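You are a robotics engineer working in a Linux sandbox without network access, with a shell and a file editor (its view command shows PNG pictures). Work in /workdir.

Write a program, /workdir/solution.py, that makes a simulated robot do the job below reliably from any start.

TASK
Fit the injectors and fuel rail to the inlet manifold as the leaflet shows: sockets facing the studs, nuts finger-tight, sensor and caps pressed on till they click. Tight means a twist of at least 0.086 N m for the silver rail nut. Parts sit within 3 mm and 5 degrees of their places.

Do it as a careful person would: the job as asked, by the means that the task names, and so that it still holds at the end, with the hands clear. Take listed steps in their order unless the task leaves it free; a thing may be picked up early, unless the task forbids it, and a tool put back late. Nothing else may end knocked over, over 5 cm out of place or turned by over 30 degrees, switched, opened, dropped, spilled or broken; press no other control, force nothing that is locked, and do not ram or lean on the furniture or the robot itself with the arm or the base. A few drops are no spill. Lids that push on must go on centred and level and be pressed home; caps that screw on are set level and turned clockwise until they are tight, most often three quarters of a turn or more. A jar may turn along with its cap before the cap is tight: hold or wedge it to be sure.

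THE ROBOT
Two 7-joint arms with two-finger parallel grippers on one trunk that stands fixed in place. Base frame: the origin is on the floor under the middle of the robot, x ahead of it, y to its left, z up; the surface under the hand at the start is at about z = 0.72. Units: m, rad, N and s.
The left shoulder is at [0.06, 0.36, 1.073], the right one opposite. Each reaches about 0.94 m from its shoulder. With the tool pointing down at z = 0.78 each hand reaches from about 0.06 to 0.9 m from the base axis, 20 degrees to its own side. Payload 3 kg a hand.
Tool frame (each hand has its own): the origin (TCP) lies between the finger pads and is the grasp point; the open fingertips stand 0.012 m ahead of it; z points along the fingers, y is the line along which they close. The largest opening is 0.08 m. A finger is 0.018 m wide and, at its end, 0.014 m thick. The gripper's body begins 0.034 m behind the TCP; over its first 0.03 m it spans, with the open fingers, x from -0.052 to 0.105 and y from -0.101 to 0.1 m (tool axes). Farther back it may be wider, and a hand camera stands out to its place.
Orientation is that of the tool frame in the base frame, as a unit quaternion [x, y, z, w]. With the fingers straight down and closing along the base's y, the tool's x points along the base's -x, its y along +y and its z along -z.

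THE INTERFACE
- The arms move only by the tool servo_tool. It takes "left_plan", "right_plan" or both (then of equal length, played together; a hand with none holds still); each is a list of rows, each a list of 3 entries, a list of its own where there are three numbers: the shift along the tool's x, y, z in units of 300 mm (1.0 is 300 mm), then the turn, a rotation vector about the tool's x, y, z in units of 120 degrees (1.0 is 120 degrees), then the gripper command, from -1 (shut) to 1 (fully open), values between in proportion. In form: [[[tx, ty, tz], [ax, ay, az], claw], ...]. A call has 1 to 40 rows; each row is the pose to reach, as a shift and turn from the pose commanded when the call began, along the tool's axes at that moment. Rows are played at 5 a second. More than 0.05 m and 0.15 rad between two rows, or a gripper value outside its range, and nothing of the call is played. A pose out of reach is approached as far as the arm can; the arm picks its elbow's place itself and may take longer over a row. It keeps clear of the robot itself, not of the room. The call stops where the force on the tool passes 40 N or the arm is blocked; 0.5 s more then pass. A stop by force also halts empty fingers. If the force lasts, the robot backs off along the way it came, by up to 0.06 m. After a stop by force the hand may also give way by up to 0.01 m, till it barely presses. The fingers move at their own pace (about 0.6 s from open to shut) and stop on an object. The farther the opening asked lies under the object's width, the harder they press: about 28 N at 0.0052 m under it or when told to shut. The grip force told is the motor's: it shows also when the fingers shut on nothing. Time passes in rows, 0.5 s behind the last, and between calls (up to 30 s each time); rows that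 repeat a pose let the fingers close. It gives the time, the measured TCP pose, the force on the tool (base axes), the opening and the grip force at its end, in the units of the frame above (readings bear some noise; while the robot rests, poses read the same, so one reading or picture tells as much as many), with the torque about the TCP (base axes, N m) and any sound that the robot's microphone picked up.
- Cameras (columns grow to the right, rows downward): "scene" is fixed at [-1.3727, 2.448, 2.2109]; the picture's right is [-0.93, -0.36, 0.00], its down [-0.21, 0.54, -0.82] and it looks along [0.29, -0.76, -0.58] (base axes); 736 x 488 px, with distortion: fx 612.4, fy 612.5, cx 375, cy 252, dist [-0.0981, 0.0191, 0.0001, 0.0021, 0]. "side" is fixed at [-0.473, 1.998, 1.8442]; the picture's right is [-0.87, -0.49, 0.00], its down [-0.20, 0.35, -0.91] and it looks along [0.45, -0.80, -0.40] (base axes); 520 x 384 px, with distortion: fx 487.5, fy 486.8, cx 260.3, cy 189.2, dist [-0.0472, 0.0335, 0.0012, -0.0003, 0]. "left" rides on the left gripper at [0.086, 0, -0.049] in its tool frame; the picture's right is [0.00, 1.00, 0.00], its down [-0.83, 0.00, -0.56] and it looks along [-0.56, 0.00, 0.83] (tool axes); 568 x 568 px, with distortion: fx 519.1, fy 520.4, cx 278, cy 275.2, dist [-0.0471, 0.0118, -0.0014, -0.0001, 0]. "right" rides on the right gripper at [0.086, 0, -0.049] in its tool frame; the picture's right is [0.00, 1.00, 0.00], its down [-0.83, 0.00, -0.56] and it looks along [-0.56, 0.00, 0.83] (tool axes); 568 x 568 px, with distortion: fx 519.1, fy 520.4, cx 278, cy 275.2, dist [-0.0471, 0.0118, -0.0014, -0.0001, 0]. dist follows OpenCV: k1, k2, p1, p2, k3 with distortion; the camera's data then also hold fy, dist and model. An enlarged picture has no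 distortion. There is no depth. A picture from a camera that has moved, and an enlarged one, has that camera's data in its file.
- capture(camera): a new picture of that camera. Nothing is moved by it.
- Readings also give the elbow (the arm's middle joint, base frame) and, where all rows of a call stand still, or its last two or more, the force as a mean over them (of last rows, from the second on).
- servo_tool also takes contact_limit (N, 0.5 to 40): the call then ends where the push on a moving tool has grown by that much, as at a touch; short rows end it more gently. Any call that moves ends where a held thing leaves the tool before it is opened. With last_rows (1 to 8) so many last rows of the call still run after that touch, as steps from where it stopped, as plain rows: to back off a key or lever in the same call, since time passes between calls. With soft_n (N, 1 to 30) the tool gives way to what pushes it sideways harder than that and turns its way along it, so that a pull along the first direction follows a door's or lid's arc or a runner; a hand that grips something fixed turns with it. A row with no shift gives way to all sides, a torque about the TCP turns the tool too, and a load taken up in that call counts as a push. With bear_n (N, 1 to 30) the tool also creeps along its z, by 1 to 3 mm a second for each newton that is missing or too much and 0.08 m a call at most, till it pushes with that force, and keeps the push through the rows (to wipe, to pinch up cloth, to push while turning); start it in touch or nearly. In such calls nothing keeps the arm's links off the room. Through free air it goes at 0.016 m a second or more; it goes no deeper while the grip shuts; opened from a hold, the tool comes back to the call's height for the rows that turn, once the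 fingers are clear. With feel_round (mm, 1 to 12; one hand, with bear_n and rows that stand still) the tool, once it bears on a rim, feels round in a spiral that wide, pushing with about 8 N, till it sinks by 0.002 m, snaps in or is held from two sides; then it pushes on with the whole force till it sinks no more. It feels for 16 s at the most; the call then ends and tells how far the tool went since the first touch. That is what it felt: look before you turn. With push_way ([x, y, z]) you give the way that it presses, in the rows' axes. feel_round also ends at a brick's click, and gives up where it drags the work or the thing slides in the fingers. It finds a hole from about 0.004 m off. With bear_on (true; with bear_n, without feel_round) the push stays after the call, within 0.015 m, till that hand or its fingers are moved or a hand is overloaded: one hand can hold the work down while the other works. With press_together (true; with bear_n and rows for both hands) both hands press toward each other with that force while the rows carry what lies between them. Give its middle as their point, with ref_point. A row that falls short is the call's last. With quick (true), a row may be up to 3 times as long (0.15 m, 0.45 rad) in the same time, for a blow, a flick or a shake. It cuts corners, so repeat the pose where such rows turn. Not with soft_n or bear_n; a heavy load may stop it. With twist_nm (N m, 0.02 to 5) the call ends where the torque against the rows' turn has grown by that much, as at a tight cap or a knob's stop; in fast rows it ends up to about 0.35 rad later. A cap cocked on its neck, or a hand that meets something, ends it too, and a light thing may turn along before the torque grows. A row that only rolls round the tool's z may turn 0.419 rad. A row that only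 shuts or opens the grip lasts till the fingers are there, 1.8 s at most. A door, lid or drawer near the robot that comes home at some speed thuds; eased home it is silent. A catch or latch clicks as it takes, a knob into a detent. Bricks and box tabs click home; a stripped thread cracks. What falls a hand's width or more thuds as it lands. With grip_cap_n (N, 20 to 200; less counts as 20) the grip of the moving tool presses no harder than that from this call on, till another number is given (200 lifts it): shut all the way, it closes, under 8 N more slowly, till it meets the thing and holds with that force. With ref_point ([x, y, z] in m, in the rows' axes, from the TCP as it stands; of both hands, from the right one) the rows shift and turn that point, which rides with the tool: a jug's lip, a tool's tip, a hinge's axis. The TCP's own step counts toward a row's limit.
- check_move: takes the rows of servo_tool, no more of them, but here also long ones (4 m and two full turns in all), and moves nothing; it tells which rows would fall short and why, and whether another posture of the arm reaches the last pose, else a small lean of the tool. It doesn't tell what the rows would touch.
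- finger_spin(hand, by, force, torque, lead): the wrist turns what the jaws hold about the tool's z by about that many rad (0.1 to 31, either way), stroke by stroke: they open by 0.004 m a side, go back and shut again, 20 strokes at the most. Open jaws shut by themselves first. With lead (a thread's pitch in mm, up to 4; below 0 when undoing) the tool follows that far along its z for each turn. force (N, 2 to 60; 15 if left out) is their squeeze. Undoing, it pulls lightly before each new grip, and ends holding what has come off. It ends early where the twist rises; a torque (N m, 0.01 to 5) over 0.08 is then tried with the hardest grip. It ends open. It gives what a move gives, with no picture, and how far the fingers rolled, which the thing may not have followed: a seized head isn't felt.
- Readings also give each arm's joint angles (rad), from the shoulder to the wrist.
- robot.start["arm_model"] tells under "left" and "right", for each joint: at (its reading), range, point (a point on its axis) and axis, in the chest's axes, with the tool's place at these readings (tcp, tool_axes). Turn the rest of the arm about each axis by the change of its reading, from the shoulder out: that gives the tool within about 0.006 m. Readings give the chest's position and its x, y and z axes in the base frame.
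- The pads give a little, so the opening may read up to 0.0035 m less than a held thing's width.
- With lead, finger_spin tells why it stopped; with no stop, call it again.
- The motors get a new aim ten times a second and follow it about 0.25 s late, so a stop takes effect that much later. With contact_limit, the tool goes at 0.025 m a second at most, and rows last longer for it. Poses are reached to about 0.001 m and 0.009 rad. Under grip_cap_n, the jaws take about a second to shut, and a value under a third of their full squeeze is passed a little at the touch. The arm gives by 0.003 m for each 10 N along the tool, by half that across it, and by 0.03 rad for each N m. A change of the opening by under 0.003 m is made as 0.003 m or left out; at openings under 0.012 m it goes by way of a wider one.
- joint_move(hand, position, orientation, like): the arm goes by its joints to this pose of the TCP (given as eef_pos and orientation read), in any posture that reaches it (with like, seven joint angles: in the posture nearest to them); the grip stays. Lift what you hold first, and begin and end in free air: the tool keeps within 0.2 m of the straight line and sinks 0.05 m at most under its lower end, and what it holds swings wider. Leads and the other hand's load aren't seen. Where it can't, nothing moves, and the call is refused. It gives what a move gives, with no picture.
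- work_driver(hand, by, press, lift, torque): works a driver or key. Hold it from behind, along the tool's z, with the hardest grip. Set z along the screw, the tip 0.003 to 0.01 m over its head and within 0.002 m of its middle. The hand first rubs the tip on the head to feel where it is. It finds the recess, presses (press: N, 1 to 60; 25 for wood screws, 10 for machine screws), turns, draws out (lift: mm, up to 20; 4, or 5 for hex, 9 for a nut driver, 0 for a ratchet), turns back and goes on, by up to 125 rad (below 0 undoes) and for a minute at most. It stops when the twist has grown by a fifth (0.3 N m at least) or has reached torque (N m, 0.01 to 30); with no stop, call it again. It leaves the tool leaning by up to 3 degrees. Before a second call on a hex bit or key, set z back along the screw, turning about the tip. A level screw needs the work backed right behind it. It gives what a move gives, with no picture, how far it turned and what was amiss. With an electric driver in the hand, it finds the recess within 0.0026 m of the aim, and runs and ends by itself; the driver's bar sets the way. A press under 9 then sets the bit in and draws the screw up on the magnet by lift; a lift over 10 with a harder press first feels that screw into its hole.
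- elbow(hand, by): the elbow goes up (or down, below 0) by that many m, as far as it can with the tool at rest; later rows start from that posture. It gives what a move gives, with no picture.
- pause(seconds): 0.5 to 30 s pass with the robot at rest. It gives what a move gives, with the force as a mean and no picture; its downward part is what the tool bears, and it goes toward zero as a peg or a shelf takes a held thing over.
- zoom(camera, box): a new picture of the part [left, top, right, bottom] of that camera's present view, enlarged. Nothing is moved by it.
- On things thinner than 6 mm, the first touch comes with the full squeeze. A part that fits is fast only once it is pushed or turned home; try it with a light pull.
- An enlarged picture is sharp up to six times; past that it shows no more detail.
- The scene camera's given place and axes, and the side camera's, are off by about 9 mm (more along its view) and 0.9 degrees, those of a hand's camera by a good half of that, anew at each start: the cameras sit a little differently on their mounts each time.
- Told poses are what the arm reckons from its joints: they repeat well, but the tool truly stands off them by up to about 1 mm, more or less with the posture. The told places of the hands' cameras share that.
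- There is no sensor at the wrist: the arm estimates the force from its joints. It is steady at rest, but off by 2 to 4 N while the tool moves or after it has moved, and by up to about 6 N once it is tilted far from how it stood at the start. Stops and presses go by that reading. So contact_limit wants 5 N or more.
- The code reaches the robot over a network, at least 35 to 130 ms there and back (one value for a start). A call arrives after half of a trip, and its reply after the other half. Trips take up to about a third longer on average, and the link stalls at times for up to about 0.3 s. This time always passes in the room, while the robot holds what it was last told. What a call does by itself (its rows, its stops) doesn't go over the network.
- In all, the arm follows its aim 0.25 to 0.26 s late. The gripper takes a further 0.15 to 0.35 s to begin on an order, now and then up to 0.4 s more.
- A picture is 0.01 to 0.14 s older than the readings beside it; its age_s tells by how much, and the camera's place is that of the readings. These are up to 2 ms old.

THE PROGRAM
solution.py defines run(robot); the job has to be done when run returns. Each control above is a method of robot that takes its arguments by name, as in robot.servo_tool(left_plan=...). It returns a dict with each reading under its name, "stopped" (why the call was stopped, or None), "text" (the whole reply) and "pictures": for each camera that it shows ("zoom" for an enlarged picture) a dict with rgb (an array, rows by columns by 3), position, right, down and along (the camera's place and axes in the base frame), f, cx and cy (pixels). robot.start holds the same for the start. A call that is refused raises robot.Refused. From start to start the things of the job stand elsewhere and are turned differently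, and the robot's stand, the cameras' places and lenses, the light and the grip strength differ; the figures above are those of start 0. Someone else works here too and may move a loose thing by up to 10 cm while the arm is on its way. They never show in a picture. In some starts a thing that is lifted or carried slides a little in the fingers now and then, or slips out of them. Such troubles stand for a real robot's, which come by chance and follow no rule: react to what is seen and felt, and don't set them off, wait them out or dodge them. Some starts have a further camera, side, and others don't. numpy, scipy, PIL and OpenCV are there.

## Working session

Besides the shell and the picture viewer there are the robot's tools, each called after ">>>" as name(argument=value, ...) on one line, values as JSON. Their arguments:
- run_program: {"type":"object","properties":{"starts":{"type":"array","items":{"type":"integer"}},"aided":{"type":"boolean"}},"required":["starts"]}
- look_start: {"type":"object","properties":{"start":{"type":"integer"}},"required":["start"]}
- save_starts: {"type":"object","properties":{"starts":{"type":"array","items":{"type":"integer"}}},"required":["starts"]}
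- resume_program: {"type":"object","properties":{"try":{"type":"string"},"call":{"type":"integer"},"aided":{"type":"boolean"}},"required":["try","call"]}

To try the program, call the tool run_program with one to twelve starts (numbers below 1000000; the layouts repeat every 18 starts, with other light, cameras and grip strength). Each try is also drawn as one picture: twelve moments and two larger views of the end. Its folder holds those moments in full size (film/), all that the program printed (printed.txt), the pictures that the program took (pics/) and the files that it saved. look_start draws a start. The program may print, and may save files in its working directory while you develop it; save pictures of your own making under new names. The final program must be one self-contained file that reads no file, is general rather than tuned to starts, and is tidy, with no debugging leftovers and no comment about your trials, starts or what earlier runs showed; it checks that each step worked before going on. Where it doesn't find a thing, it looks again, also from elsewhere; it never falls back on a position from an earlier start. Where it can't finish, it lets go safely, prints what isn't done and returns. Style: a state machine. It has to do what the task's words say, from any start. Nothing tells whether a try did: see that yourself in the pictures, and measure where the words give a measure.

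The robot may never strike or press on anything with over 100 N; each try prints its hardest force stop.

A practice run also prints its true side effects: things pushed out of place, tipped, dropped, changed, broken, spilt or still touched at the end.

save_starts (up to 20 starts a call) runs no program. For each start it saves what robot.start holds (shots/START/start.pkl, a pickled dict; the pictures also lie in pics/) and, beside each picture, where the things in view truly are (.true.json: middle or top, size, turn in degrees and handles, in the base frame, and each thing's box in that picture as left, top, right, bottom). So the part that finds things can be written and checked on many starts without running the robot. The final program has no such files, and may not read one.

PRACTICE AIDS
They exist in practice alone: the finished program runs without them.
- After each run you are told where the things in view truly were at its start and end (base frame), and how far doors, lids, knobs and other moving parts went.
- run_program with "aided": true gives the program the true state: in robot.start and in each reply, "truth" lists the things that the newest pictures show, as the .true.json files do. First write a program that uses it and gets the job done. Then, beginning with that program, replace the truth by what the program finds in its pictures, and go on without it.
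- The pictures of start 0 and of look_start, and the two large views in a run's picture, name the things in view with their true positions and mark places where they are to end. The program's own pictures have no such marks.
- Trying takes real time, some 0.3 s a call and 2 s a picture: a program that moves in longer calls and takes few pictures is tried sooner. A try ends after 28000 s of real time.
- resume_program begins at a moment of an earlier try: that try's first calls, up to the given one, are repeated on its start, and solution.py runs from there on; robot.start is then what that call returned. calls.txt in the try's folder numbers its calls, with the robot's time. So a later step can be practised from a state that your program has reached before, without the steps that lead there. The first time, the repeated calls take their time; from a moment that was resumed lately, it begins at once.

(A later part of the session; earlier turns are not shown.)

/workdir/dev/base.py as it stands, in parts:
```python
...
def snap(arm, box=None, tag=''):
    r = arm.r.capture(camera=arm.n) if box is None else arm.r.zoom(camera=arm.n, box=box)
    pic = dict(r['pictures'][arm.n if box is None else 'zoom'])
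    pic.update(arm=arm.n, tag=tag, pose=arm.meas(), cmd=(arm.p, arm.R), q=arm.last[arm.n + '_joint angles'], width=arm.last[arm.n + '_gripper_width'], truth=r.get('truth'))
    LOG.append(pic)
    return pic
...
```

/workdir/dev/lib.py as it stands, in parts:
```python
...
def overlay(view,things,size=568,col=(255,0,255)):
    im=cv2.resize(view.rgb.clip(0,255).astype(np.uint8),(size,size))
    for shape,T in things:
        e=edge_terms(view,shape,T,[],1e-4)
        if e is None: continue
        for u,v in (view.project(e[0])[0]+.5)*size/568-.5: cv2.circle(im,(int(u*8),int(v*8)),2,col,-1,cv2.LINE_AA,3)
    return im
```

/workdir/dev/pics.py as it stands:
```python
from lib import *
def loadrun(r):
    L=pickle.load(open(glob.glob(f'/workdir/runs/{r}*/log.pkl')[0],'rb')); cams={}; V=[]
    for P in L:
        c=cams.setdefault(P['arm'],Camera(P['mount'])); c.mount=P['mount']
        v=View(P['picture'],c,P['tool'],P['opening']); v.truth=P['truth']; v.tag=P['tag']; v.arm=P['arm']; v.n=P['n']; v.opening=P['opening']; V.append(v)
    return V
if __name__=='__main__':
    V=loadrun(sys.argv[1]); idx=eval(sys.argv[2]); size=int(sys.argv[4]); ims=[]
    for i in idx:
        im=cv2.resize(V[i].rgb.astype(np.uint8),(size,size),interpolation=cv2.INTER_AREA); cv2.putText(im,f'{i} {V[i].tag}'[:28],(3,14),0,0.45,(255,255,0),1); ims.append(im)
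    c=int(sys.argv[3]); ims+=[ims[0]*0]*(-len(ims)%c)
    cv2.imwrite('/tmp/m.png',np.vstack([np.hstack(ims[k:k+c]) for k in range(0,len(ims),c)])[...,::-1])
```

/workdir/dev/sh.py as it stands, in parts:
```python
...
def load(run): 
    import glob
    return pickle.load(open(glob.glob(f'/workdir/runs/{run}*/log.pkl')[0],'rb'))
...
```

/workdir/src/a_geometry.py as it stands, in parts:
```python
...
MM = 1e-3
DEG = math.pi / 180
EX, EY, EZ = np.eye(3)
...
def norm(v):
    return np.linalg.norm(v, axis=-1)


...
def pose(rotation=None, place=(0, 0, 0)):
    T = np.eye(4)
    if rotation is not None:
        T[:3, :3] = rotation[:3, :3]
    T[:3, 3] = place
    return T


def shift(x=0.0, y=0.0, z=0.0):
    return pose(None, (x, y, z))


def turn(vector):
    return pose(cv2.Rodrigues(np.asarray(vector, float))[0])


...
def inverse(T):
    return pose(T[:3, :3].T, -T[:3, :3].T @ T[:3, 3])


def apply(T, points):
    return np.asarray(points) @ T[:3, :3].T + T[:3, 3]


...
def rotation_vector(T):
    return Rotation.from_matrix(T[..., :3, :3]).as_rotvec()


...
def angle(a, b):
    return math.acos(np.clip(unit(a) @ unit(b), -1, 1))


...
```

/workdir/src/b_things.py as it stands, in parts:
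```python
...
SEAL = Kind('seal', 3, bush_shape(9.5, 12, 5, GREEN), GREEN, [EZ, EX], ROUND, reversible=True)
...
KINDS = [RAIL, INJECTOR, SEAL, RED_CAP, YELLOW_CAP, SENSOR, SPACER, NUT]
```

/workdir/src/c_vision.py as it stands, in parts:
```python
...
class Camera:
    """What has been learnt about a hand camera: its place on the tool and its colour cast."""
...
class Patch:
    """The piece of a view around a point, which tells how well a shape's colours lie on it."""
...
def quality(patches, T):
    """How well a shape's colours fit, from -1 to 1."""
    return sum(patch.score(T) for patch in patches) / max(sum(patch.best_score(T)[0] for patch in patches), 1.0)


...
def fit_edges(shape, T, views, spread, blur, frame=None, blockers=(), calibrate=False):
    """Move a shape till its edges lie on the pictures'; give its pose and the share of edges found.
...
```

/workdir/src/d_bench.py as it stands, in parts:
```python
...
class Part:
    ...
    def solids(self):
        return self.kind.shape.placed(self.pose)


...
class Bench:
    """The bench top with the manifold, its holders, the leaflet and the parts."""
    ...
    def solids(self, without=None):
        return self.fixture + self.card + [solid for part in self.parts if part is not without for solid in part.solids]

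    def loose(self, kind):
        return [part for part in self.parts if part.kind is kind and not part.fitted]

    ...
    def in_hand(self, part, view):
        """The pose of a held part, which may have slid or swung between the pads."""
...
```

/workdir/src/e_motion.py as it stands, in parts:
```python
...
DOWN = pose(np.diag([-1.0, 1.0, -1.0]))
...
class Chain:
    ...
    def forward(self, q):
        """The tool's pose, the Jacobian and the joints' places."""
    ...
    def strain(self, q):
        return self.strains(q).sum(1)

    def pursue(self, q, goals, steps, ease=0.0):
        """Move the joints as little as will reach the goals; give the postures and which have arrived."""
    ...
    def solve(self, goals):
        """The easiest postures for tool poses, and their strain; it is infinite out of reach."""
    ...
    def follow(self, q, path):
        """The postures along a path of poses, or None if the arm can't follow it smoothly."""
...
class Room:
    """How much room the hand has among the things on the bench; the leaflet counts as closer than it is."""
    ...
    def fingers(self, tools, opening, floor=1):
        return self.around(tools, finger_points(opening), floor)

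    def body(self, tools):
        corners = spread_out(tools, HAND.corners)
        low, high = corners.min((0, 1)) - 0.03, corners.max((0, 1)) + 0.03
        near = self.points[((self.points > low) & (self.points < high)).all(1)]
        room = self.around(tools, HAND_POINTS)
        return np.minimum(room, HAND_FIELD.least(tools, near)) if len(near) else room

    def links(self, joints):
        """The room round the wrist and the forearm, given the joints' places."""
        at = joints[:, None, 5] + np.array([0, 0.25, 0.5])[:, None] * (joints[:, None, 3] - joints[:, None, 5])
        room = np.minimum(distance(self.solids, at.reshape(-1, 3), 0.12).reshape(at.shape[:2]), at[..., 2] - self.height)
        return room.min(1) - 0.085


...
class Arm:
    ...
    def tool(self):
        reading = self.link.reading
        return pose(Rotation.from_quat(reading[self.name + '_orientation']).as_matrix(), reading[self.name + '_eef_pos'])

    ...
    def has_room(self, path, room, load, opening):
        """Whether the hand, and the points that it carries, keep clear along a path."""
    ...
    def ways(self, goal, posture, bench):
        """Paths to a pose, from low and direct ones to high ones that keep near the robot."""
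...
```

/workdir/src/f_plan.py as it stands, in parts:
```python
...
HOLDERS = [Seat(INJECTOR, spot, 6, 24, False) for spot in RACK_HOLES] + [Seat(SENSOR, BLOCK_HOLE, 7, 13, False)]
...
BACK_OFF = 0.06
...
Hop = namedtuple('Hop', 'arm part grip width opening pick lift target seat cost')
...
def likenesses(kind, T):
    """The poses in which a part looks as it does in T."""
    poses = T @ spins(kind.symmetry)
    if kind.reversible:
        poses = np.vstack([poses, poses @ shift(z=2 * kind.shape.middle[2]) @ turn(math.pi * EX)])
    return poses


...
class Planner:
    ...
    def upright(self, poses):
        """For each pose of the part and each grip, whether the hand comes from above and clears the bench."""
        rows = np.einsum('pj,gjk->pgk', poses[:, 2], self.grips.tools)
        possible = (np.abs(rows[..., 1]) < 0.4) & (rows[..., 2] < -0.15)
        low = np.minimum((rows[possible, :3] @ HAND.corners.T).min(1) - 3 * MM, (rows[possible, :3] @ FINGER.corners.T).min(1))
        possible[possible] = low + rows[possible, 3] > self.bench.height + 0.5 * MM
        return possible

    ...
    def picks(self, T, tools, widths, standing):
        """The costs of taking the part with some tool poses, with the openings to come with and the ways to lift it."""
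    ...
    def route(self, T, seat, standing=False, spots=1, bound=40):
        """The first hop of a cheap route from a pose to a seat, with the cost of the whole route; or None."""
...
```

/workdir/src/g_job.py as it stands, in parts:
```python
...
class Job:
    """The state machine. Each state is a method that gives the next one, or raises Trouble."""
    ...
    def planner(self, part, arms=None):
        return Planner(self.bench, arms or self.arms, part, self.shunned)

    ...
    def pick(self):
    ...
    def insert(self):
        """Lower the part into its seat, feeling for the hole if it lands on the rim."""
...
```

```bash
cd /workdir; cat runs/015_start21/trace.txt | cut -c1-220 | head -120; echo; cat runs/015_start26/trace.txt | cut -c1-220; grep KEYS runs/015_start21/texts.txt
```

```text
[0] t0 c0 p0 survey
[1] t19 c17 p8 calibrate
     missing {}
     cpu 15.2
[2] t50 c36 p16 choose
     l seal at [134 340   6] -> SEAT c2.9 th0 pick0 tip7 w19+14
[3] t50 c36 p16 approach
     refit (array([-11.1, -12.2,   0.1]), '39 deg', 'trust 0.63')
     l seal at [123 328   6] -> SEAT c2.9 th0 pick0 tip7 w19+14
[4] t66 c38 p17 approach
     refit None
[5] t67 c40 p18 search
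     missing {}
[6] t70 c42 p19 choose
     l seal at [ 93 297   6] -> SEAT c2.9 th0 pick0 tip7 w19+14
[7] t70 c42 p19 approach
     refit (array([ 0.7, -0.5,  0.1]), '11 deg', 'trust 0.85')
     l seal at [ 94 296   6] -> SEAT c2.8 th0 pick0 tip7 w19+14
[8] t72 c44 p20 pick
     51 servo_tool stopped in row 1 (left hand): the held thing left the tool; the commanded pose is now the measured one 
    TROUBLE the grip on the seal is wrong
[9] t82 c52 p20 recover
[10] t85 c53 p20 choose
     l seal at [ 96 233   6] -> SEAT c2.9 th0 pick0 tip7 w19+14
[11] t85 c53 p20 approach
     refit (array([ 0.7, -0.6,  0.1]), '60 deg', 'trust 0.86')
     l seal at [ 96 233   7] -> SEAT c2.9 th0 pick0 tip7 w19+14
[12] t87 c55 p21 approach
     refit (array([-0.2,  0.1, -0. ]), '2 deg', 'trust 0.75')
     l seal at [ 96 233   7] -> SEAT c2.9 th0 pick0 tip7 w19+14
[13] t88 c57 p22 pick
     64 servo_tool stopped in row 1 (left hand): the held thing left the tool; the commanded pose is now the measured one 
    TROUBLE the grip on the seal is wrong
[14] t98 c65 p22 recover
[15] t101 c66 p22 choose
     l seal at [ 94 296   6] -> SEAT c2.9 th0 pick0 tip7 w19+14
[16] t101 c66 p22 approach
     refit (array([0.1, 1. , 0.1]), '34 deg', 'trust 0.75')
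     l seal at [ 94 297   6] -> SEAT c2.9 th0 pick0 tip7 w19+14
[17] t103 c68 p23 pick
[18] t111 c73 p23 carry
     slide [0.3 0.3 1.1] [-0.3  0.2 -0. ] drift [ 0.6 -0.3 -0. ] open 16.9
[19] t114 c75 p24 insert
     left -0.3
[20] t117 c77 p24 release
[21] t120 c80 p24 check
     near_seat seal (array([-0.4,  0.3, -0.1]), array([ 0.1, -0.1,  0. ]))
[22] t120 c81 p25 choose
     l seal at [ 96 233   7] -> SEAT c3.1 th0 pick0 tip7 w19+14
[23] t120 c81 p25 approach
     refit (array([-0.2, -0.2, -0. ]), '19 deg', 'trust 0.88')
     l seal at [ 96 232   7] -> SEAT c3.1 th0 pick0 tip7 w19+14
[24] t123 c83 p26 pick
     90 servo_tool stopped in row 1 (left hand): the held thing left the tool; the commanded pose is now the measured one 
    TROUBLE the grip on the seal is wrong
[25] t134 c91 p26 recover
[26] t136 c92 p26 choose
     l seal at [ 96 232   7] -> SEAT c3.1 th0 pick0 tip7 w19+14
[27] t136 c92 p26 approach
     refit (array([ 0.1, -0. ,  0. ]), '2 deg', 'trust 0.71')
     l seal at [ 96 232   7] -> SEAT c3.1 th0 pick0 tip7 w19+14
[28] t139 c94 p27 pick
[29] t147 c99 p27 carry
     slide [ 0.6 -0.4  1.8] [0.1 0.2 0.1] drift [ 0.1 -0.5  0.4] open 16.6
[30] t149 c101 p28 insert
     106 servo_tool stopped in row 2 (left hand): the force on the tool changed by as much as was asked; the commanded pose now li 
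     left -0.4
[31] t155 c106 p28 release
[32] t158 c109 p28 check
     near_seat seal (array([-0.1, -0.3, -0.5]), array([ 0.4,  0.1, -0. ]))
[33] t158 c110 p29 choose
     l seal at [-104  344    6] -> SEAT c3.5 th0 pick0 tip7 w19+14
[34] t158 c110 p29 approach
     refit (array([ 0.6, -0.9,  0.2]), '2 deg', 'trust 0.90')
     l seal at [-103  343    6] -> SEAT c3.4 th0 pick0 tip7 w19+14
[35] t163 c112 p30 pick
[36] t173 c120 p30 carry
     slide [-3.7 -0.  -5.1] [ 0.1 31.9  0.1] drift [ 0.3 -0.3  0.3] open 16.6
[37] t177 c122 p31 carry
     slide [ 0.5 -0.1  0.1] [ 0.  -1.3 -0. ] drift [0.4 0.1 0.3] open 16.6
[38] t179 c124 p32 insert
     left -2.4
[39] t184 c129 p32 release
[40] t187 c132 p32 check
     near_seat seal (array([-0.1,  0. ,  0.3]), array([ 1.6,  0.1, -0. ]))
[41] t187 c133 p33 choose
     l injector at [-124  214    9] -> holder(35, 270) c6.9 th80 pick11 tip55 w30+14
[42] t187 c133 p33 approach
    TROUBLE there is no free way
[43] t199 c135 p33 recover
[44] t199 c135 p33 choose
     l injector at [-124  214    9] -> holder(35, 270) c6.6 th80 pick11 tip55 w30+14
[45] t199 c135 p33 approach
    TROUBLE there is no free way
[46] t202 c137 p33 recover
[47] t202 c137 p33 choose
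     l injector at [-124  214    9] -> holder(35, 270) c6.6 th80 pick11 tip55 w30+14
[48] t202 c137 p33 approach
    TROUBLE there is no free way
[49] t205 c139 p33 recover
[50] t205 c139 p33 choose
     l injector at [-124  214    9] -> holder(35, 270) c6.6 th80 pick11 tip55 w30+14
[51] t205 c139 p33 approach
    TROUBLE there is no free way
[52] t208 c141 p33 recover
[53] t208 c141 p33 choose
     l injector at [-124  214    9] -> holder(35, 270) c6.6 th80 pick11 tip55 w30+14
[54] t208 c141 p33 approach
    TROUBLE there is no free way
[55] t211 c143 p33 recover
[56] t211 c143 p33 choose
     l injector at [-124  214    9] -> holder(35, 270) c6.6 th80 pick11 tip55 w30+14
[57] t211 c143 p33 approach
    TROUBLE there is no free way
[58] t214 c145 p33 recover
[59] t214 c145 p33 choose
     l injector at [-124  214    9] -> holder(35, 270) c6.6 th80 pick11 tip55 w30+14
[60] t214 c145 p33 approach
    TROUBLE there is no free way
[61] t218 c147 p33 recover

[0] t0 c0 p0 survey
[1] t19 c17 p8 calibrate
     missing {}
     cpu 17.3
[2] t50 c36 p16 choose
     r seal at [-109  -68    7] -> SEAT c3.1 th0 pick0 tip7 w19+14
[3] t50 c36 p16 approach
     refit (array([ 0.3, -0.3, -0.1]), '19 deg', 'trust 0.79')
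     r seal at [-109  -68    7] -> SEAT c3.2 th0 pick0 tip7 w19+14
[4] t73 c39 p17 approach
     refit (array([0.4, 0.4, 0. ]), '34 deg', 'trust 0.62')
     r seal at [-109  -68    7] -> SEAT c3.1 th0 pick0 tip7 w19+14
[5] t74 c41 p18 approach
     refit (array([-0.1, -0.7, -0. ]), '56 deg', 'trust 0.79')
     r seal at [-109  -68    7] -> SEAT c3.1 th0 pick0 tip7 w19+14
[6] t76 c43 p19 pick
[7] t86 c51 p19 carry
     slide [-1.4  0.  -3.5] [ 0.1 19.5  0.1] drift [ 0.2 -0.8 -0. ] open 16.8
[8] t89 c53 p20 carry
     slide [ 0.2  0.  -0. ] [-0.  -0.3  0.1] drift [ 0.  -0.4 -0.1] open 16.8
[9] t91 c55 p21 insert
     left -2.0
[10] t96 c60 p21 release
[11] t100 c63 p21 check
     near_seat seal (array([-0.7,  0.2, -0.9]), array([ 0. , 27.3,  2.2]))
[12] t100 c64 p22 choose
[13] t100 c64 p22 give_up
END t 107.0 real 101
KEYS ['chest axes', 'chest position', "left joints allow a turn about the tool's z of", 'left_eef_pos', 'left_elbow', 'left_gripper_force', 'left_gripper_width', 'left_joint angles', 'left_moment', 'left_orientation', 'left_wrist_force', 'pictures', 'right_eef_pos', 'right_elbow', 'right_gripper_force', 'right_gripper_width', 'right_joint angles', 'right_moment', 'right_orientation', 'right_wrist_force', 'stopped', 't', 'text', 'truth']
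KEYS ['0.97 times; it has an f, cx and cy of its own']
KEYS ["right joints allow a turn about the tool's z of"]
KEYS ['left_mean force', 'right_mean force']
KEYS ['2.57 times; it has an f, cx and cy of its own']
KEYS ['2.59 times; it has an f, cx and cy of its own']
KEYS ['2.58 times; it has an f, cx and cy of its own']
KEYS ['stopped in row 1 (left hand)']
KEYS ['1.19 times; it has an f, cx and cy of its own']
KEYS ['1.94 times; it has an f, cx and cy of its own']
KEYS ['stopped in row 2 (left hand)']
KEYS ['1.97 times; it has an f, cx and cy of its own']
KEYS ['2.60 times; it has an f, cx and cy of its own']
KEYS ['1.29 times; it has an f, cx and cy of its own']
KEYS ['2.06 times; it has an f, cx and cy of its own']
```

```bash
cd /workdir; awk '/^--- (47|48|49|50|51|52|71|72|73) /{p=1} /^--- (53|74) /{p=0} p' runs/015_start21/texts.txt | cut -c1-200 | grep -v "orientation\|moment\|angles"; python3 dev/pics.py 015_start21 "[19,23,24,30,31,32]" 3 330
```

```text
--- 47 pick servo_tool {'left_plan': 2}
t: 76.0
left_eef_pos: [0.6713, 0.3773, 0.7552]
left_wrist_force: [3.3, -2.2, 2.9]
left_gripper_width: 0.0328
left_gripper_force: 0.1
--- 48 pick servo_tool {'left_plan': 2}
t: 76.9
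left_eef_pos: [0.6713, 0.3771, 0.7539]
left_wrist_force: [3.4, -3.0, 0.9]
left_gripper_width: 0.0328
left_gripper_force: 0.0
--- 49 pick servo_tool {'left_plan': 2}
t: 77.9
left_eef_pos: [0.6713, 0.3764, 0.7554]
left_wrist_force: [4.2, -1.4, 2.2]
left_gripper_width: 0.0328
left_gripper_force: 0.0
--- 50 pick servo_tool {'left_plan': 4, 'contact_limit': 8}
t: 79.3
left_eef_pos: [0.6717, 0.3775, 0.7384]
left_wrist_force: [3.6, -3.7, 2.2]
left_gripper_width: 0.0328
left_gripper_force: 0.1
KEYS ['stopped in row 1 (left hand)']
--- 51 pick servo_tool {'left_plan': 1}
t: 81.3
left_eef_pos: [0.6717, 0.3774, 0.7383]
left_wrist_force: [2.9, -1.5, 4.8]
left_mean force: [2.95, -1.92, 4.07]
left_gripper_width: 0.013
left_gripper_force: 34.5
stopped in row 1 (left hand): the held thing left the tool; the commanded pose is now the measured one
##      51 servo_tool stopped in row 1 (left hand): the held thing left the tool; the commanded pose is now the measured one 
--- 52 pick servo_tool {'left_plan': 1}
t: 82.5
left_eef_pos: [0.6716, 0.3773, 0.7383]
left_wrist_force: [2.9, -1.2, 4.8]
left_mean force: [2.78, -1.28, 4.66]
left_gripper_width: 0.0328
left_gripper_force: 0.1
##     TROUBLE the grip on the seal is wrong
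## [9] t82 c52 p20 recover
--- 71 pick servo_tool {'left_plan': 4, 'contact_limit': 8}
t: 107.2
left_eef_pos: [0.6714, 0.3785, 0.7381]
left_wrist_force: [1.9, -2.3, 1.8]
left_gripper_width: 0.0331
left_gripper_force: 0.0
--- 72 pick servo_tool {'left_plan': 1}
t: 108.4
left_eef_pos: [0.6714, 0.3785, 0.7381]
left_wrist_force: [2.2, -1.0, 2.7]
left_mean force: [2.03, -1.37, 2.79]
left_gripper_width: 0.0169
left_gripper_force: 6.1
--- 73 pick servo_tool {'left_plan': 9, 'contact_limit': 15}
t: 110.8
left_eef_pos: [0.6715, 0.3778, 0.7782]
left_wrist_force: [4.5, -2.6, 2.4]
left_gripper_width: 0.0169
left_gripper_force: 5.9
## [18] t111 c73 p23 carry
```

View /tmp/m.png

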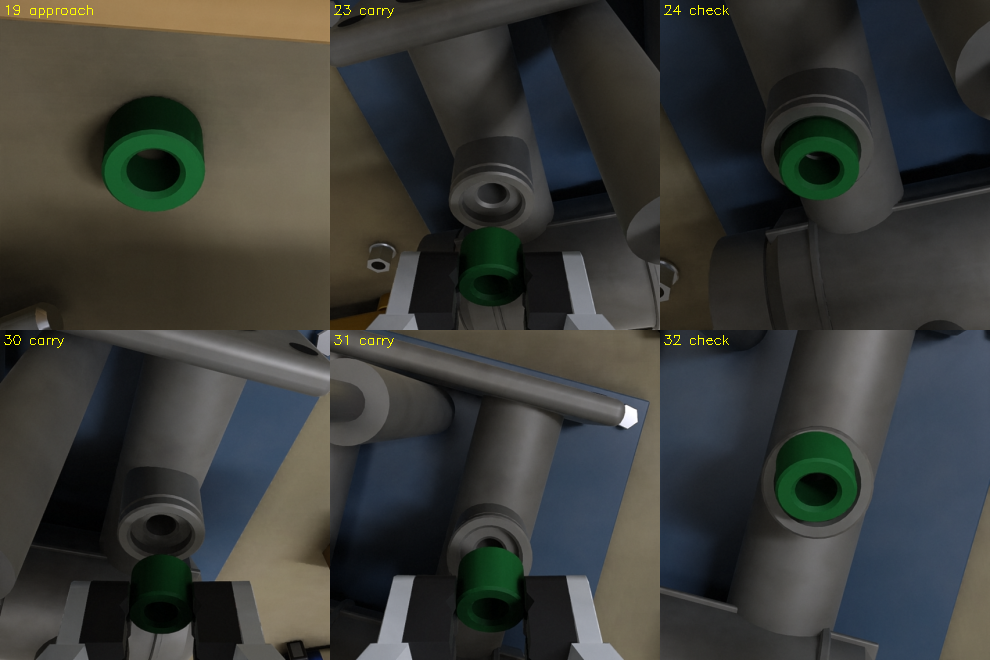

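```bash
cd /workdir; cat > dev/rs.py <<'EOF'
from pics import *
class R:
    def __init__(s,run):
        s.V=loadrun(run); s.S=pickle.load(open(glob.glob(f'/workdir/runs/{run}*/snap.pkl')[0],'rb')); s.run=run
        s.n=int(glob.glob(f'/workdir/runs/{run}*')[0].split('start')[1])
    def bench(s,k):
        S=s.S[k]; B=Bench(); B.manifold,B.leaflet,B.outline,B.height=S['manifold'],S['leaflet'],S['outline'],S['height']
        B.parts=[Part(KINDS[p['kind']],p['pose'],[s.V[i] for i in p['views']],p['trust'],0,p['fitted'],p['standing'],p['inspected'],p['clicked']) for p in S['parts']]
        for v in s.V:
            c=S['cams'][v.arm=='right']
            if c: v.camera.mount,v.camera.cast=c[0],c[1]
        return B
    def job(s,k):
        S=s.S[k]
        class F:
            class Refused(Exception): pass
            start=pickle.load(open(f'/workdir/shots/{s.n%18}/start.pkl','rb'))
        F.start.update(S['reading'])
        job=Job(F); B=job.bench=s.bench(k)
        for st,i in zip(job.seats,S['seats']): st.part=None if i is None else B.parts[i]
        for a,c in zip(job.arms,S['cams']):
            a.camera=Camera(c[0]); a.camera.cast=c[1]; a.told_mount=c[2]
        job.arm=job.arms[S['arm']=='right']; job.views=None; job.home=S['home']
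        job.held=None if S['held'] is None else B.parts[S['held']]
        job.seat=next((x for x in job.seats if x.part is None),None); h=S['hop']
        if h and h['part'] is not None: job.hop=Hop(**dict(h,arm=job.arms[h['arm']=='right'],part=B.parts[h['part']],seat=None if h['seat'] is None else (job.seats+HOLDERS)[h['seat']]))
        return job
def truth_near(v,p):
    return min(v.truth,key=lambda t:norm(np.array(t['centre'])-p)) if v.truth else None
def show(ims,c,size=400):
    ims=[cv2.resize(i,(size,size),interpolation=cv2.INTER_AREA) for i in ims]; ims+=[ims[0]*0]*(-len(ims)%c)
    cv2.imwrite('/tmp/m.png',np.vstack([np.hstack(ims[k:k+c]) for k in range(0,len(ims),c)])[...,::-1])
EOF
cat > /tmp/t1.py <<'EOF'
import sys; sys.path.insert(0,'/workdir/dev')
from rs import *
ims=[]
for run,k in (('015_start21',18),('015_start21',36),('015_start26',7)):
    r=R(run); j=r.job(k); S=r.S[k]; v=r.V[S['pics']]; part=j.held; part.pose=v.tool@inverse(j.hop.grip); B=j.bench
    t=truth_near(v,part.point); print(t, apply(part.pose,part.kind.shape.middle))
    shape,guess,known=part.kind.shape,part.pose,B.solids(part)
    patches=[Patch(v,shape,apply(guess,shape.middle),15*MM,known)]
    T=B.in_hand(part,v)
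    frame=pose(None,v.tool[:3,3])
    for name,X in (('guess',guess),('res',T)):
        X2,f=fit_edges(shape,X,[v],(1,1,1.5,2,2,0.5),1.5*MM,None,known)
        print(name,apply(X,shape.middle)*1e3,apply(X2,shape.middle)*1e3,angle(X2[:3,2],EZ)/DEG,f,quality(patches,X2))
        ims.append(overlay(v,[(shape,X)],1136)[500:1000,320:820])
show(ims,3,400)
EOF
python3 /tmp/t1.py
```

```text
{'name': 'injector seal', 'centre': [0.577, 0.003, 0.803], 'size': [0.019, 0.019, 0.012], 'yaw': -156.0, 'tilt': 0, 'foot_top_z': [0.797, 0.809]} [0.58 0.   0.8 ]
guess [577.46   2.76 801.75] [577.36   2.33 803.09] 1.4494228821634725 0.3817257168978672 0.5431182313108158
res [577.72   2.32 802.84] [577.36   2.33 803.1 ] 1.5344601139873753 0.38076682529755446 0.5423485962827307
{'name': 'injector seal', 'centre': [0.577, 0.158, 0.801], 'size': [0.019, 0.019, 0.012], 'yaw': 95.0, 'tilt': 1, 'foot_top_z': [0.795, 0.807]} [0.58 0.16 0.8 ]
guess [577.98 158.4  800.02] [577.64 159.2  800.93] 2.539185292834634 0.3683147008548474 0.35277928824376575
res [583.97 160.09 795.94] [583.85 160.   796.03] 31.76162328249153 0.24565133453916152 0.48810609377183484
{'name': 'injector seal', 'centre': [0.578, 0.003, 0.802], 'size': [0.019, 0.019, 0.012], 'yaw': 70.0, 'tilt': 1, 'foot_top_z': [0.795, 0.808]} [0.58 0.   0.8 ]
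guess [578.52   2.09 800.53] [578.27   1.35 801.52] 1.9002154700635996 0.4855958062527711 0.6289256461029601
res [582.7    0.95 797.44] [582.66   1.   797.47] 19.5786926235412 0.4122108474625247 0.7179593172940341
```

View /tmp/m.png

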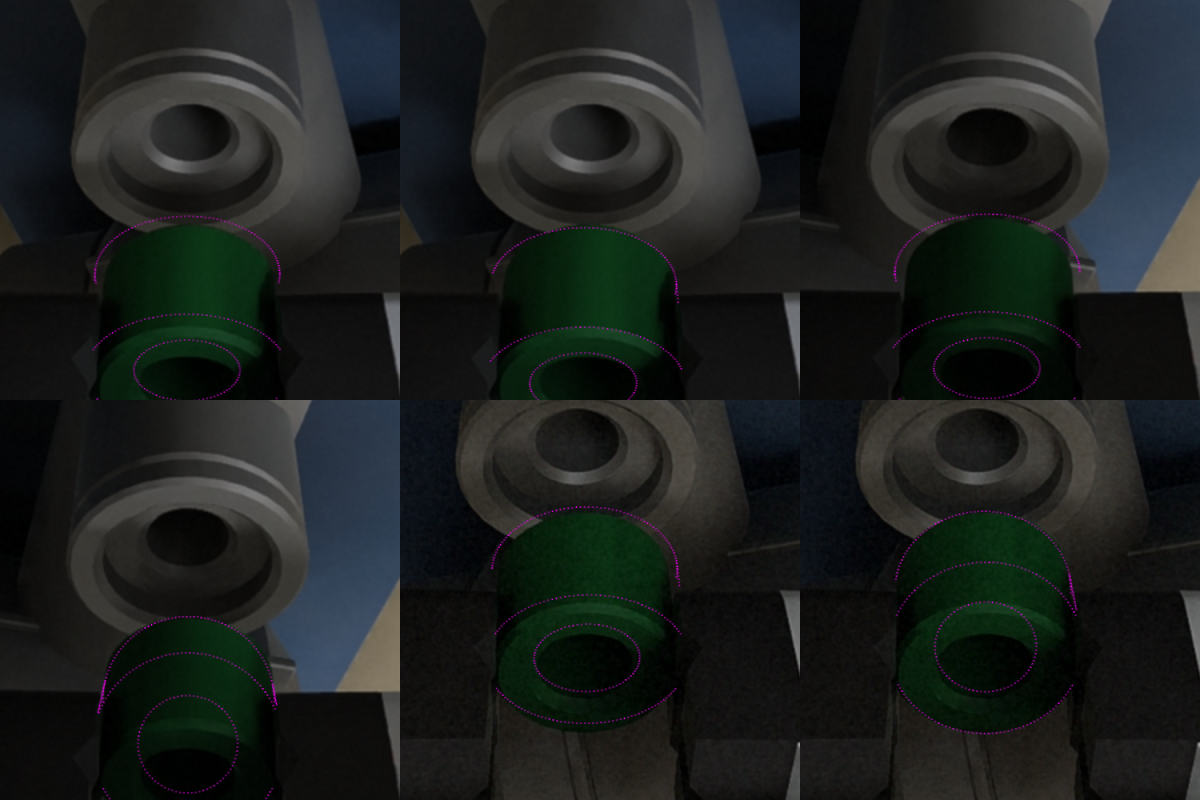

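```bash
cd /workdir; awk '/^--- (134|135|136|137) /{p=1} /^--- (138) /{p=0} p' runs/015_start21/texts.txt | cut -c1-330 | grep -v "moment\|force"; cat > /tmp/t2.py <<'EOF'
import sys; sys.path.insert(0,'/workdir/dev')
from rs import *
r=R('015_start21')
for k in (42,45):
    j=r.job(k); arm=j.hop.arm; B=j.bench; goal=j.hop.pick@shift(z=-BACK_OFF); room=Room(B)
    (q,),(st,)=arm.chain.solve(goal[None]); print(goal,q,st,arm.joints, arm.chain.low,arm.chain.high)
    for path in arm.ways(goal,q,B):
        ok=arm.has_room(path,room,None,j.hop.opening); P=arm.chain.follow(arm.joints,path)
        print(len(path),ok,None if P is None else (P[-1],arm.chain.strain(P[-1:]),room.links(arm.chain.forward(P)[2]).min()))
EOF
python3 /tmp/t2.py
```

```text
--- 134 approach servo_tool {'left_plan': 5}
t: 193.8
left_eef_pos: [0.6116, 0.168, 1.0198]
left_orientation: [-0.126, 0.956, -0.037, -0.261]
left_gripper_width: 0.0263
left_joint angles: [0.134, 0.449, 0.134, 1.555, 0.208, 1.606, 0.489]
--- 135 approach joint_move {'hand': 'left', 'position': [0.4385684697505419, 0.283361972398202, 1.0197975453362043], 'like': [2.7224154257089275, 0.5939580173850116, -2.448621592984495, 2.702930908151785, 0.2625197310875393, 0.8505228345790095, 1.3421075936903202], 'orientation': [-0.6068169752016189, 0.7892876935214139, 0.0252
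t: 198.7
left_eef_pos: [0.439, 0.2835, 1.0199]
left_orientation: [-0.607, 0.79, 0.026, 0.09]
left_gripper_width: 0.0263
left_joint angles: [2.532, 0.702, -2.262, 2.688, 0.456, 0.906, 1.192]
##     TROUBLE there is no free way
## [43] t199 c135 p33 recover
## [44] t199 c135 p33 choose
##      l injector at [-124  214    9] -> holder(35, 270) c6.6 th80 pick11 tip55 w30+14
## [45] t199 c135 p33 approach
--- 136 approach servo_tool {'left_plan': 2}
t: 201.0
left_eef_pos: [0.439, 0.2834, 1.0199]
left_orientation: [-0.606, 0.79, 0.026, 0.09]
left_gripper_width: 0.0263
left_joint angles: [2.531, 0.702, -2.26, 2.688, 0.456, 0.906, 1.192]
--- 137 approach joint_move {'hand': 'left', 'position': [0.4385684697505419, 0.283361972398202, 1.0197975453362043], 'like': [2.7224154257089275, 0.5939580173850116, -2.448621592984495, 2.702930908151785, 0.2625197310875393, 0.8505228345790095, 1.3421075936903202], 'orientation': [-0.6068169752016189, 0.7892876935214139, 0.0252
t: 201.8
left_eef_pos: [0.439, 0.2834, 1.0199]
left_orientation: [-0.606, 0.79, 0.026, 0.09]
left_gripper_width: 0.0263
left_joint angles: [2.531, 0.702, -2.26, 2.688, 0.456, 0.906, 1.192]
##     TROUBLE there is no free way
## [46] t202 c137 p33 recover
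## [47] t202 c137 p33 choose
##      l injector at [-124  214    9] -> holder(35, 270) c6.6 th80 pick11 tip55 w30+14
## [48] t202 c137 p33 approach
[[-0.25 -0.96  0.11  0.44]
 [-0.95  0.26  0.15  0.28]
 [-0.17 -0.07 -0.98  0.8 ]
 [ 0.    0.    0.    1.  ]] [ 1.03  0.3  -0.69  2.78  0.11  0.07  1.57] 1.3435138135385938 [0.15 0.67 0.12 1.67 0.2  1.28 0.43] [-2.86 -1.73 -2.86  0.1  -2.86 -0.58 -3.65] [2.86 1.73 2.86 3.04 2.86 3.12 2.08]
11 True (array([ 0.72,  0.25, -0.53,  2.76, -0.5 ,  0.1 ,  2.02]), array([2.45]), np.float64(0.03499999999999999))
12 True None
12 True None
14 True None
14 True None
17 True None
17 True None
20 True None
20 True None
20 True None
20 True None
26 True None
26 True None
[[-0.25 -0.96  0.11  0.44]
 [-0.95  0.26  0.15  0.28]
 [-0.17 -0.07 -0.98  0.8 ]
 [ 0.    0.    0.    1.  ]] [ 1.03  0.3  -0.69  2.78  0.11  0.07  1.57] 1.3435138135385938 [ 2.53  0.7  -2.26  2.69  0.46  0.91  1.19] [-2.86 -1.73 -2.86  0.1  -2.86 -0.58 -3.65] [2.86 1.73 2.86 3.04 2.86 3.12 2.08]
6 True None
6 True None
6 True None
6 True None
6 True None
6 True None
6 True None
6 True None
6 True None
11 True None
11 True None
14 True None
14 True None
```

```bash
cd /workdir; cat > /tmp/t3.py <<'EOF'
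import sys; sys.path.insert(0,'/workdir/dev')
from rs import *
r=R('015_start21'); j=r.job(42); rng=np.random.default_rng(0)
for arm in j.arms:
  c=arm.chain; print(c.axes[:3].round(2))
  goals=np.array([pose(turn(rng.normal(size=3)*[.25,.25,0])@turn(EZ*rng.uniform(-3.1,3.1))@DOWN,(rng.uniform(.33,.8),arm.side*rng.uniform(-.15,.55),rng.uniform(.73,.9))) for _ in range(1500)])
  t=time.time(); q0,s0=c.solve(goals); print('now',np.isfinite(s0).mean(),np.percentile(s0[np.isfinite(s0)],[50,75,90,97]),time.time()-t)
  wrist=goals[:,:3,3]-0.2*goals[:,:3,2]-c.points[0]
  def attempt(d):
    q=np.tile(c.EASY,(len(goals),1))+d; q[:,0]+=np.arctan2(wrist[:,1],wrist[:,0])*np.sign(c.axes[0,2])
    T,J,_=c.forward(q); roll=(rotation_vector(goals[:,:3,:3]@T[:,:3,:3].transpose(0,2,1))*J[:,3:,6]).sum(1); m=(c.low[6]+c.high[6])/2
    q[:,6]=(roll-m+math.pi)%(2*math.pi)+m-math.pi
    q,a=c.pursue(q,goals,18,ease=0.6); return q,np.where(a,c.strain(q),np.inf)
  A={}
  for name,d in dict(z=[0]*7,a=[-.8,0,.8,0,0,0,0],b=[.8,0,-.8,0,0,0,0],c=[1.1,.7,-1.2,.2,1,0,0],d=[-1.1,.7,1.2,.2,-1,0,0],e=[1.1,.7,-1.2,.2,-1,0,0],f=[-1.1,.7,1.2,.2,1,0,0]).items(): A[name]=attempt(np.array(d,float))
  for combo in ('zab','zc','zd','ze','zf','zcd','zef','zabcdef'):
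    s=np.min([A[n][1] for n in combo],0); print(combo,np.isfinite(s).mean().round(3),np.percentile(s[np.isfinite(s)],[50,75,90,97]))
  q,s=A['c' if arm.side>0 else 'd']; k=np.argsort(s-np.minimum(s0,9))[:5]; print(q[k],s[k],s0[k],c.forward(q[k])[2][:,3],goals[k,:3,3])
EOF
python3 /tmp/t3.py
```

```text
[[ 0.    0.   -1.  ]
 [ 0.06  1.    0.  ]
 [ 0.14 -0.01 -0.99]]
now 0.9186666666666666 [0.25 0.55 1.1  2.32] 0.1690058708190918
zab 0.919 [0.21 0.44 1.1  2.32]
zc 0.934 [0.23 0.44 0.84 1.36]
zd 0.931 [0.22 0.42 0.78 1.34]
ze 0.923 [0.24 0.56 1.18 2.4 ]
zf 0.921 [0.24 0.61 1.26 2.47]
zcd 0.939 [0.21 0.38 0.58 1.12]
zef 0.934 [0.24 0.54 1.11 2.17]
zabcdef 0.943 [0.21 0.37 0.6  1.14]
[[ 1.33  1.08 -1.02  2.47  2.27  0.59 -0.84]
 [ 1.52  0.78 -1.15  2.63  2.25  0.54 -0.49]
 [ 1.73  0.81 -1.28  2.64  2.34  0.55 -1.32]
 [ 1.32  0.79 -0.87  2.63  2.29  0.56 -2.45]
 [ 2.23  1.33 -1.19  2.44  1.8   0.34 -0.46]] [0.49 0.57 0.68 0.7  0.76] [inf inf inf inf inf] [[ 0.2   0.09  1.18]
 [ 0.15  0.12  1.27]
 [ 0.1   0.11  1.27]
 [ 0.19  0.12  1.26]
 [-0.07  0.07  1.12]] [[0.51 0.4  0.76]
 [0.48 0.35 0.81]
 [0.5  0.3  0.84]
 [0.42 0.34 0.73]
 [0.49 0.09 0.87]]
[[ 0.    0.    1.  ]
 [-0.32  0.95  0.  ]
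 [ 0.03  0.01  1.  ]]
now 0.9433333333333334 [0.25 0.53 0.85 1.91] 0.15476369857788086
zab 0.943 [0.2  0.42 0.85 1.91]
zc 0.952 [0.22 0.41 0.74 1.23]
zd 0.957 [0.21 0.4  0.69 1.22]
ze 0.946 [0.23 0.51 0.97 1.84]
zf 0.942 [0.23 0.56 1.08 2.04]
zcd 0.959 [0.2  0.35 0.54 1.01]
zef 0.951 [0.22 0.49 0.95 1.79]
zabcdef 0.959 [0.19 0.34 0.53 0.97]
[[-0.83  0.84  0.82  1.95 -2.44  0.57  0.18]
 [-0.54  0.7   0.92  2.55 -2.26  0.55 -1.86]
 [-1.29  0.74  1.53  2.48 -0.7   1.23 -3.02]
 [-1.26  0.95  1.49  2.61 -1.15  1.22 -3.16]
 [-0.71  0.82  0.98  2.68 -2.46  0.6   0.38]] [0.48 0.51 0.51 0.63 0.66] [inf inf inf inf inf] [[ 0.29 -0.52  1.24]
 [ 0.3  -0.43  1.28]
 [ 0.2  -0.54  1.3 ]
 [ 0.22 -0.58  1.25]
 [ 0.3  -0.48  1.26]] [[ 0.73 -0.38  0.84]
 [ 0.41 -0.11  0.76]
 [ 0.42 -0.26  0.89]
 [ 0.39 -0.24  0.85]
 [ 0.35 -0.13  0.75]]
```

```bash
cd /workdir; tail -1 runs/015_start21/trace.txt; cat > /tmp/t4.py <<'EOF'
import sys; sys.path.insert(0,'/workdir/dev')
from rs import *
r=R('015_start26'); j=r.job(12); B=j.bench
for p in B.loose(SEAL):
    print(apply(inverse(B.manifold),p.point)*1e3,p.standing,angle(p.pose[:3,2],EZ)/DEG)
print(j.hop.part in B.loose(SEAL))
part=j.hop.part; P=j.planner(part); print(P.route(part.pose,j.seat,True))
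g=P.grips; poses=likenesses(SEAL,part.pose); can=P.upright(poses); p,k=np.nonzero(can); print(len(p))
tools=poses[p]@g.tools[k]; print(np.percentile(P.room.body(tools),[0,50,100]),np.percentile(P.room.fingers(tools,g.widths[k]+.005),[0,50,100]))
c,o,l=P.picks(part.pose,tools,g.widths[k],True); print(np.isfinite(c).sum())
print(r.V[21].truth[0],part.point)
show([overlay(r.V[21],[(SEAL.shape,part.pose)]),overlay(r.V[20],[])],2,450)
EOF
python3 /tmp/t4.py
```

```text
END t 254.5 real 237
[-39.72 172.04   6.54] False 8.537736462515939e-07
[ -0.3  -78.24  61.7 ] True 27.327895350705838
[-154.68  172.07    6.05] False 0.0
True
None
3766
[-0.04 -0.02  0.03] [-0.01 -0.    0.  ]
0
{'name': 'injector seal', 'centre': [0.576, 0.003, 0.785], 'size': [0.019, 0.019, 0.012], 'yaw': 70.0, 'tilt': 29, 'foot_top_z': [0.774, 0.795]} [0.58 0.   0.78]
```

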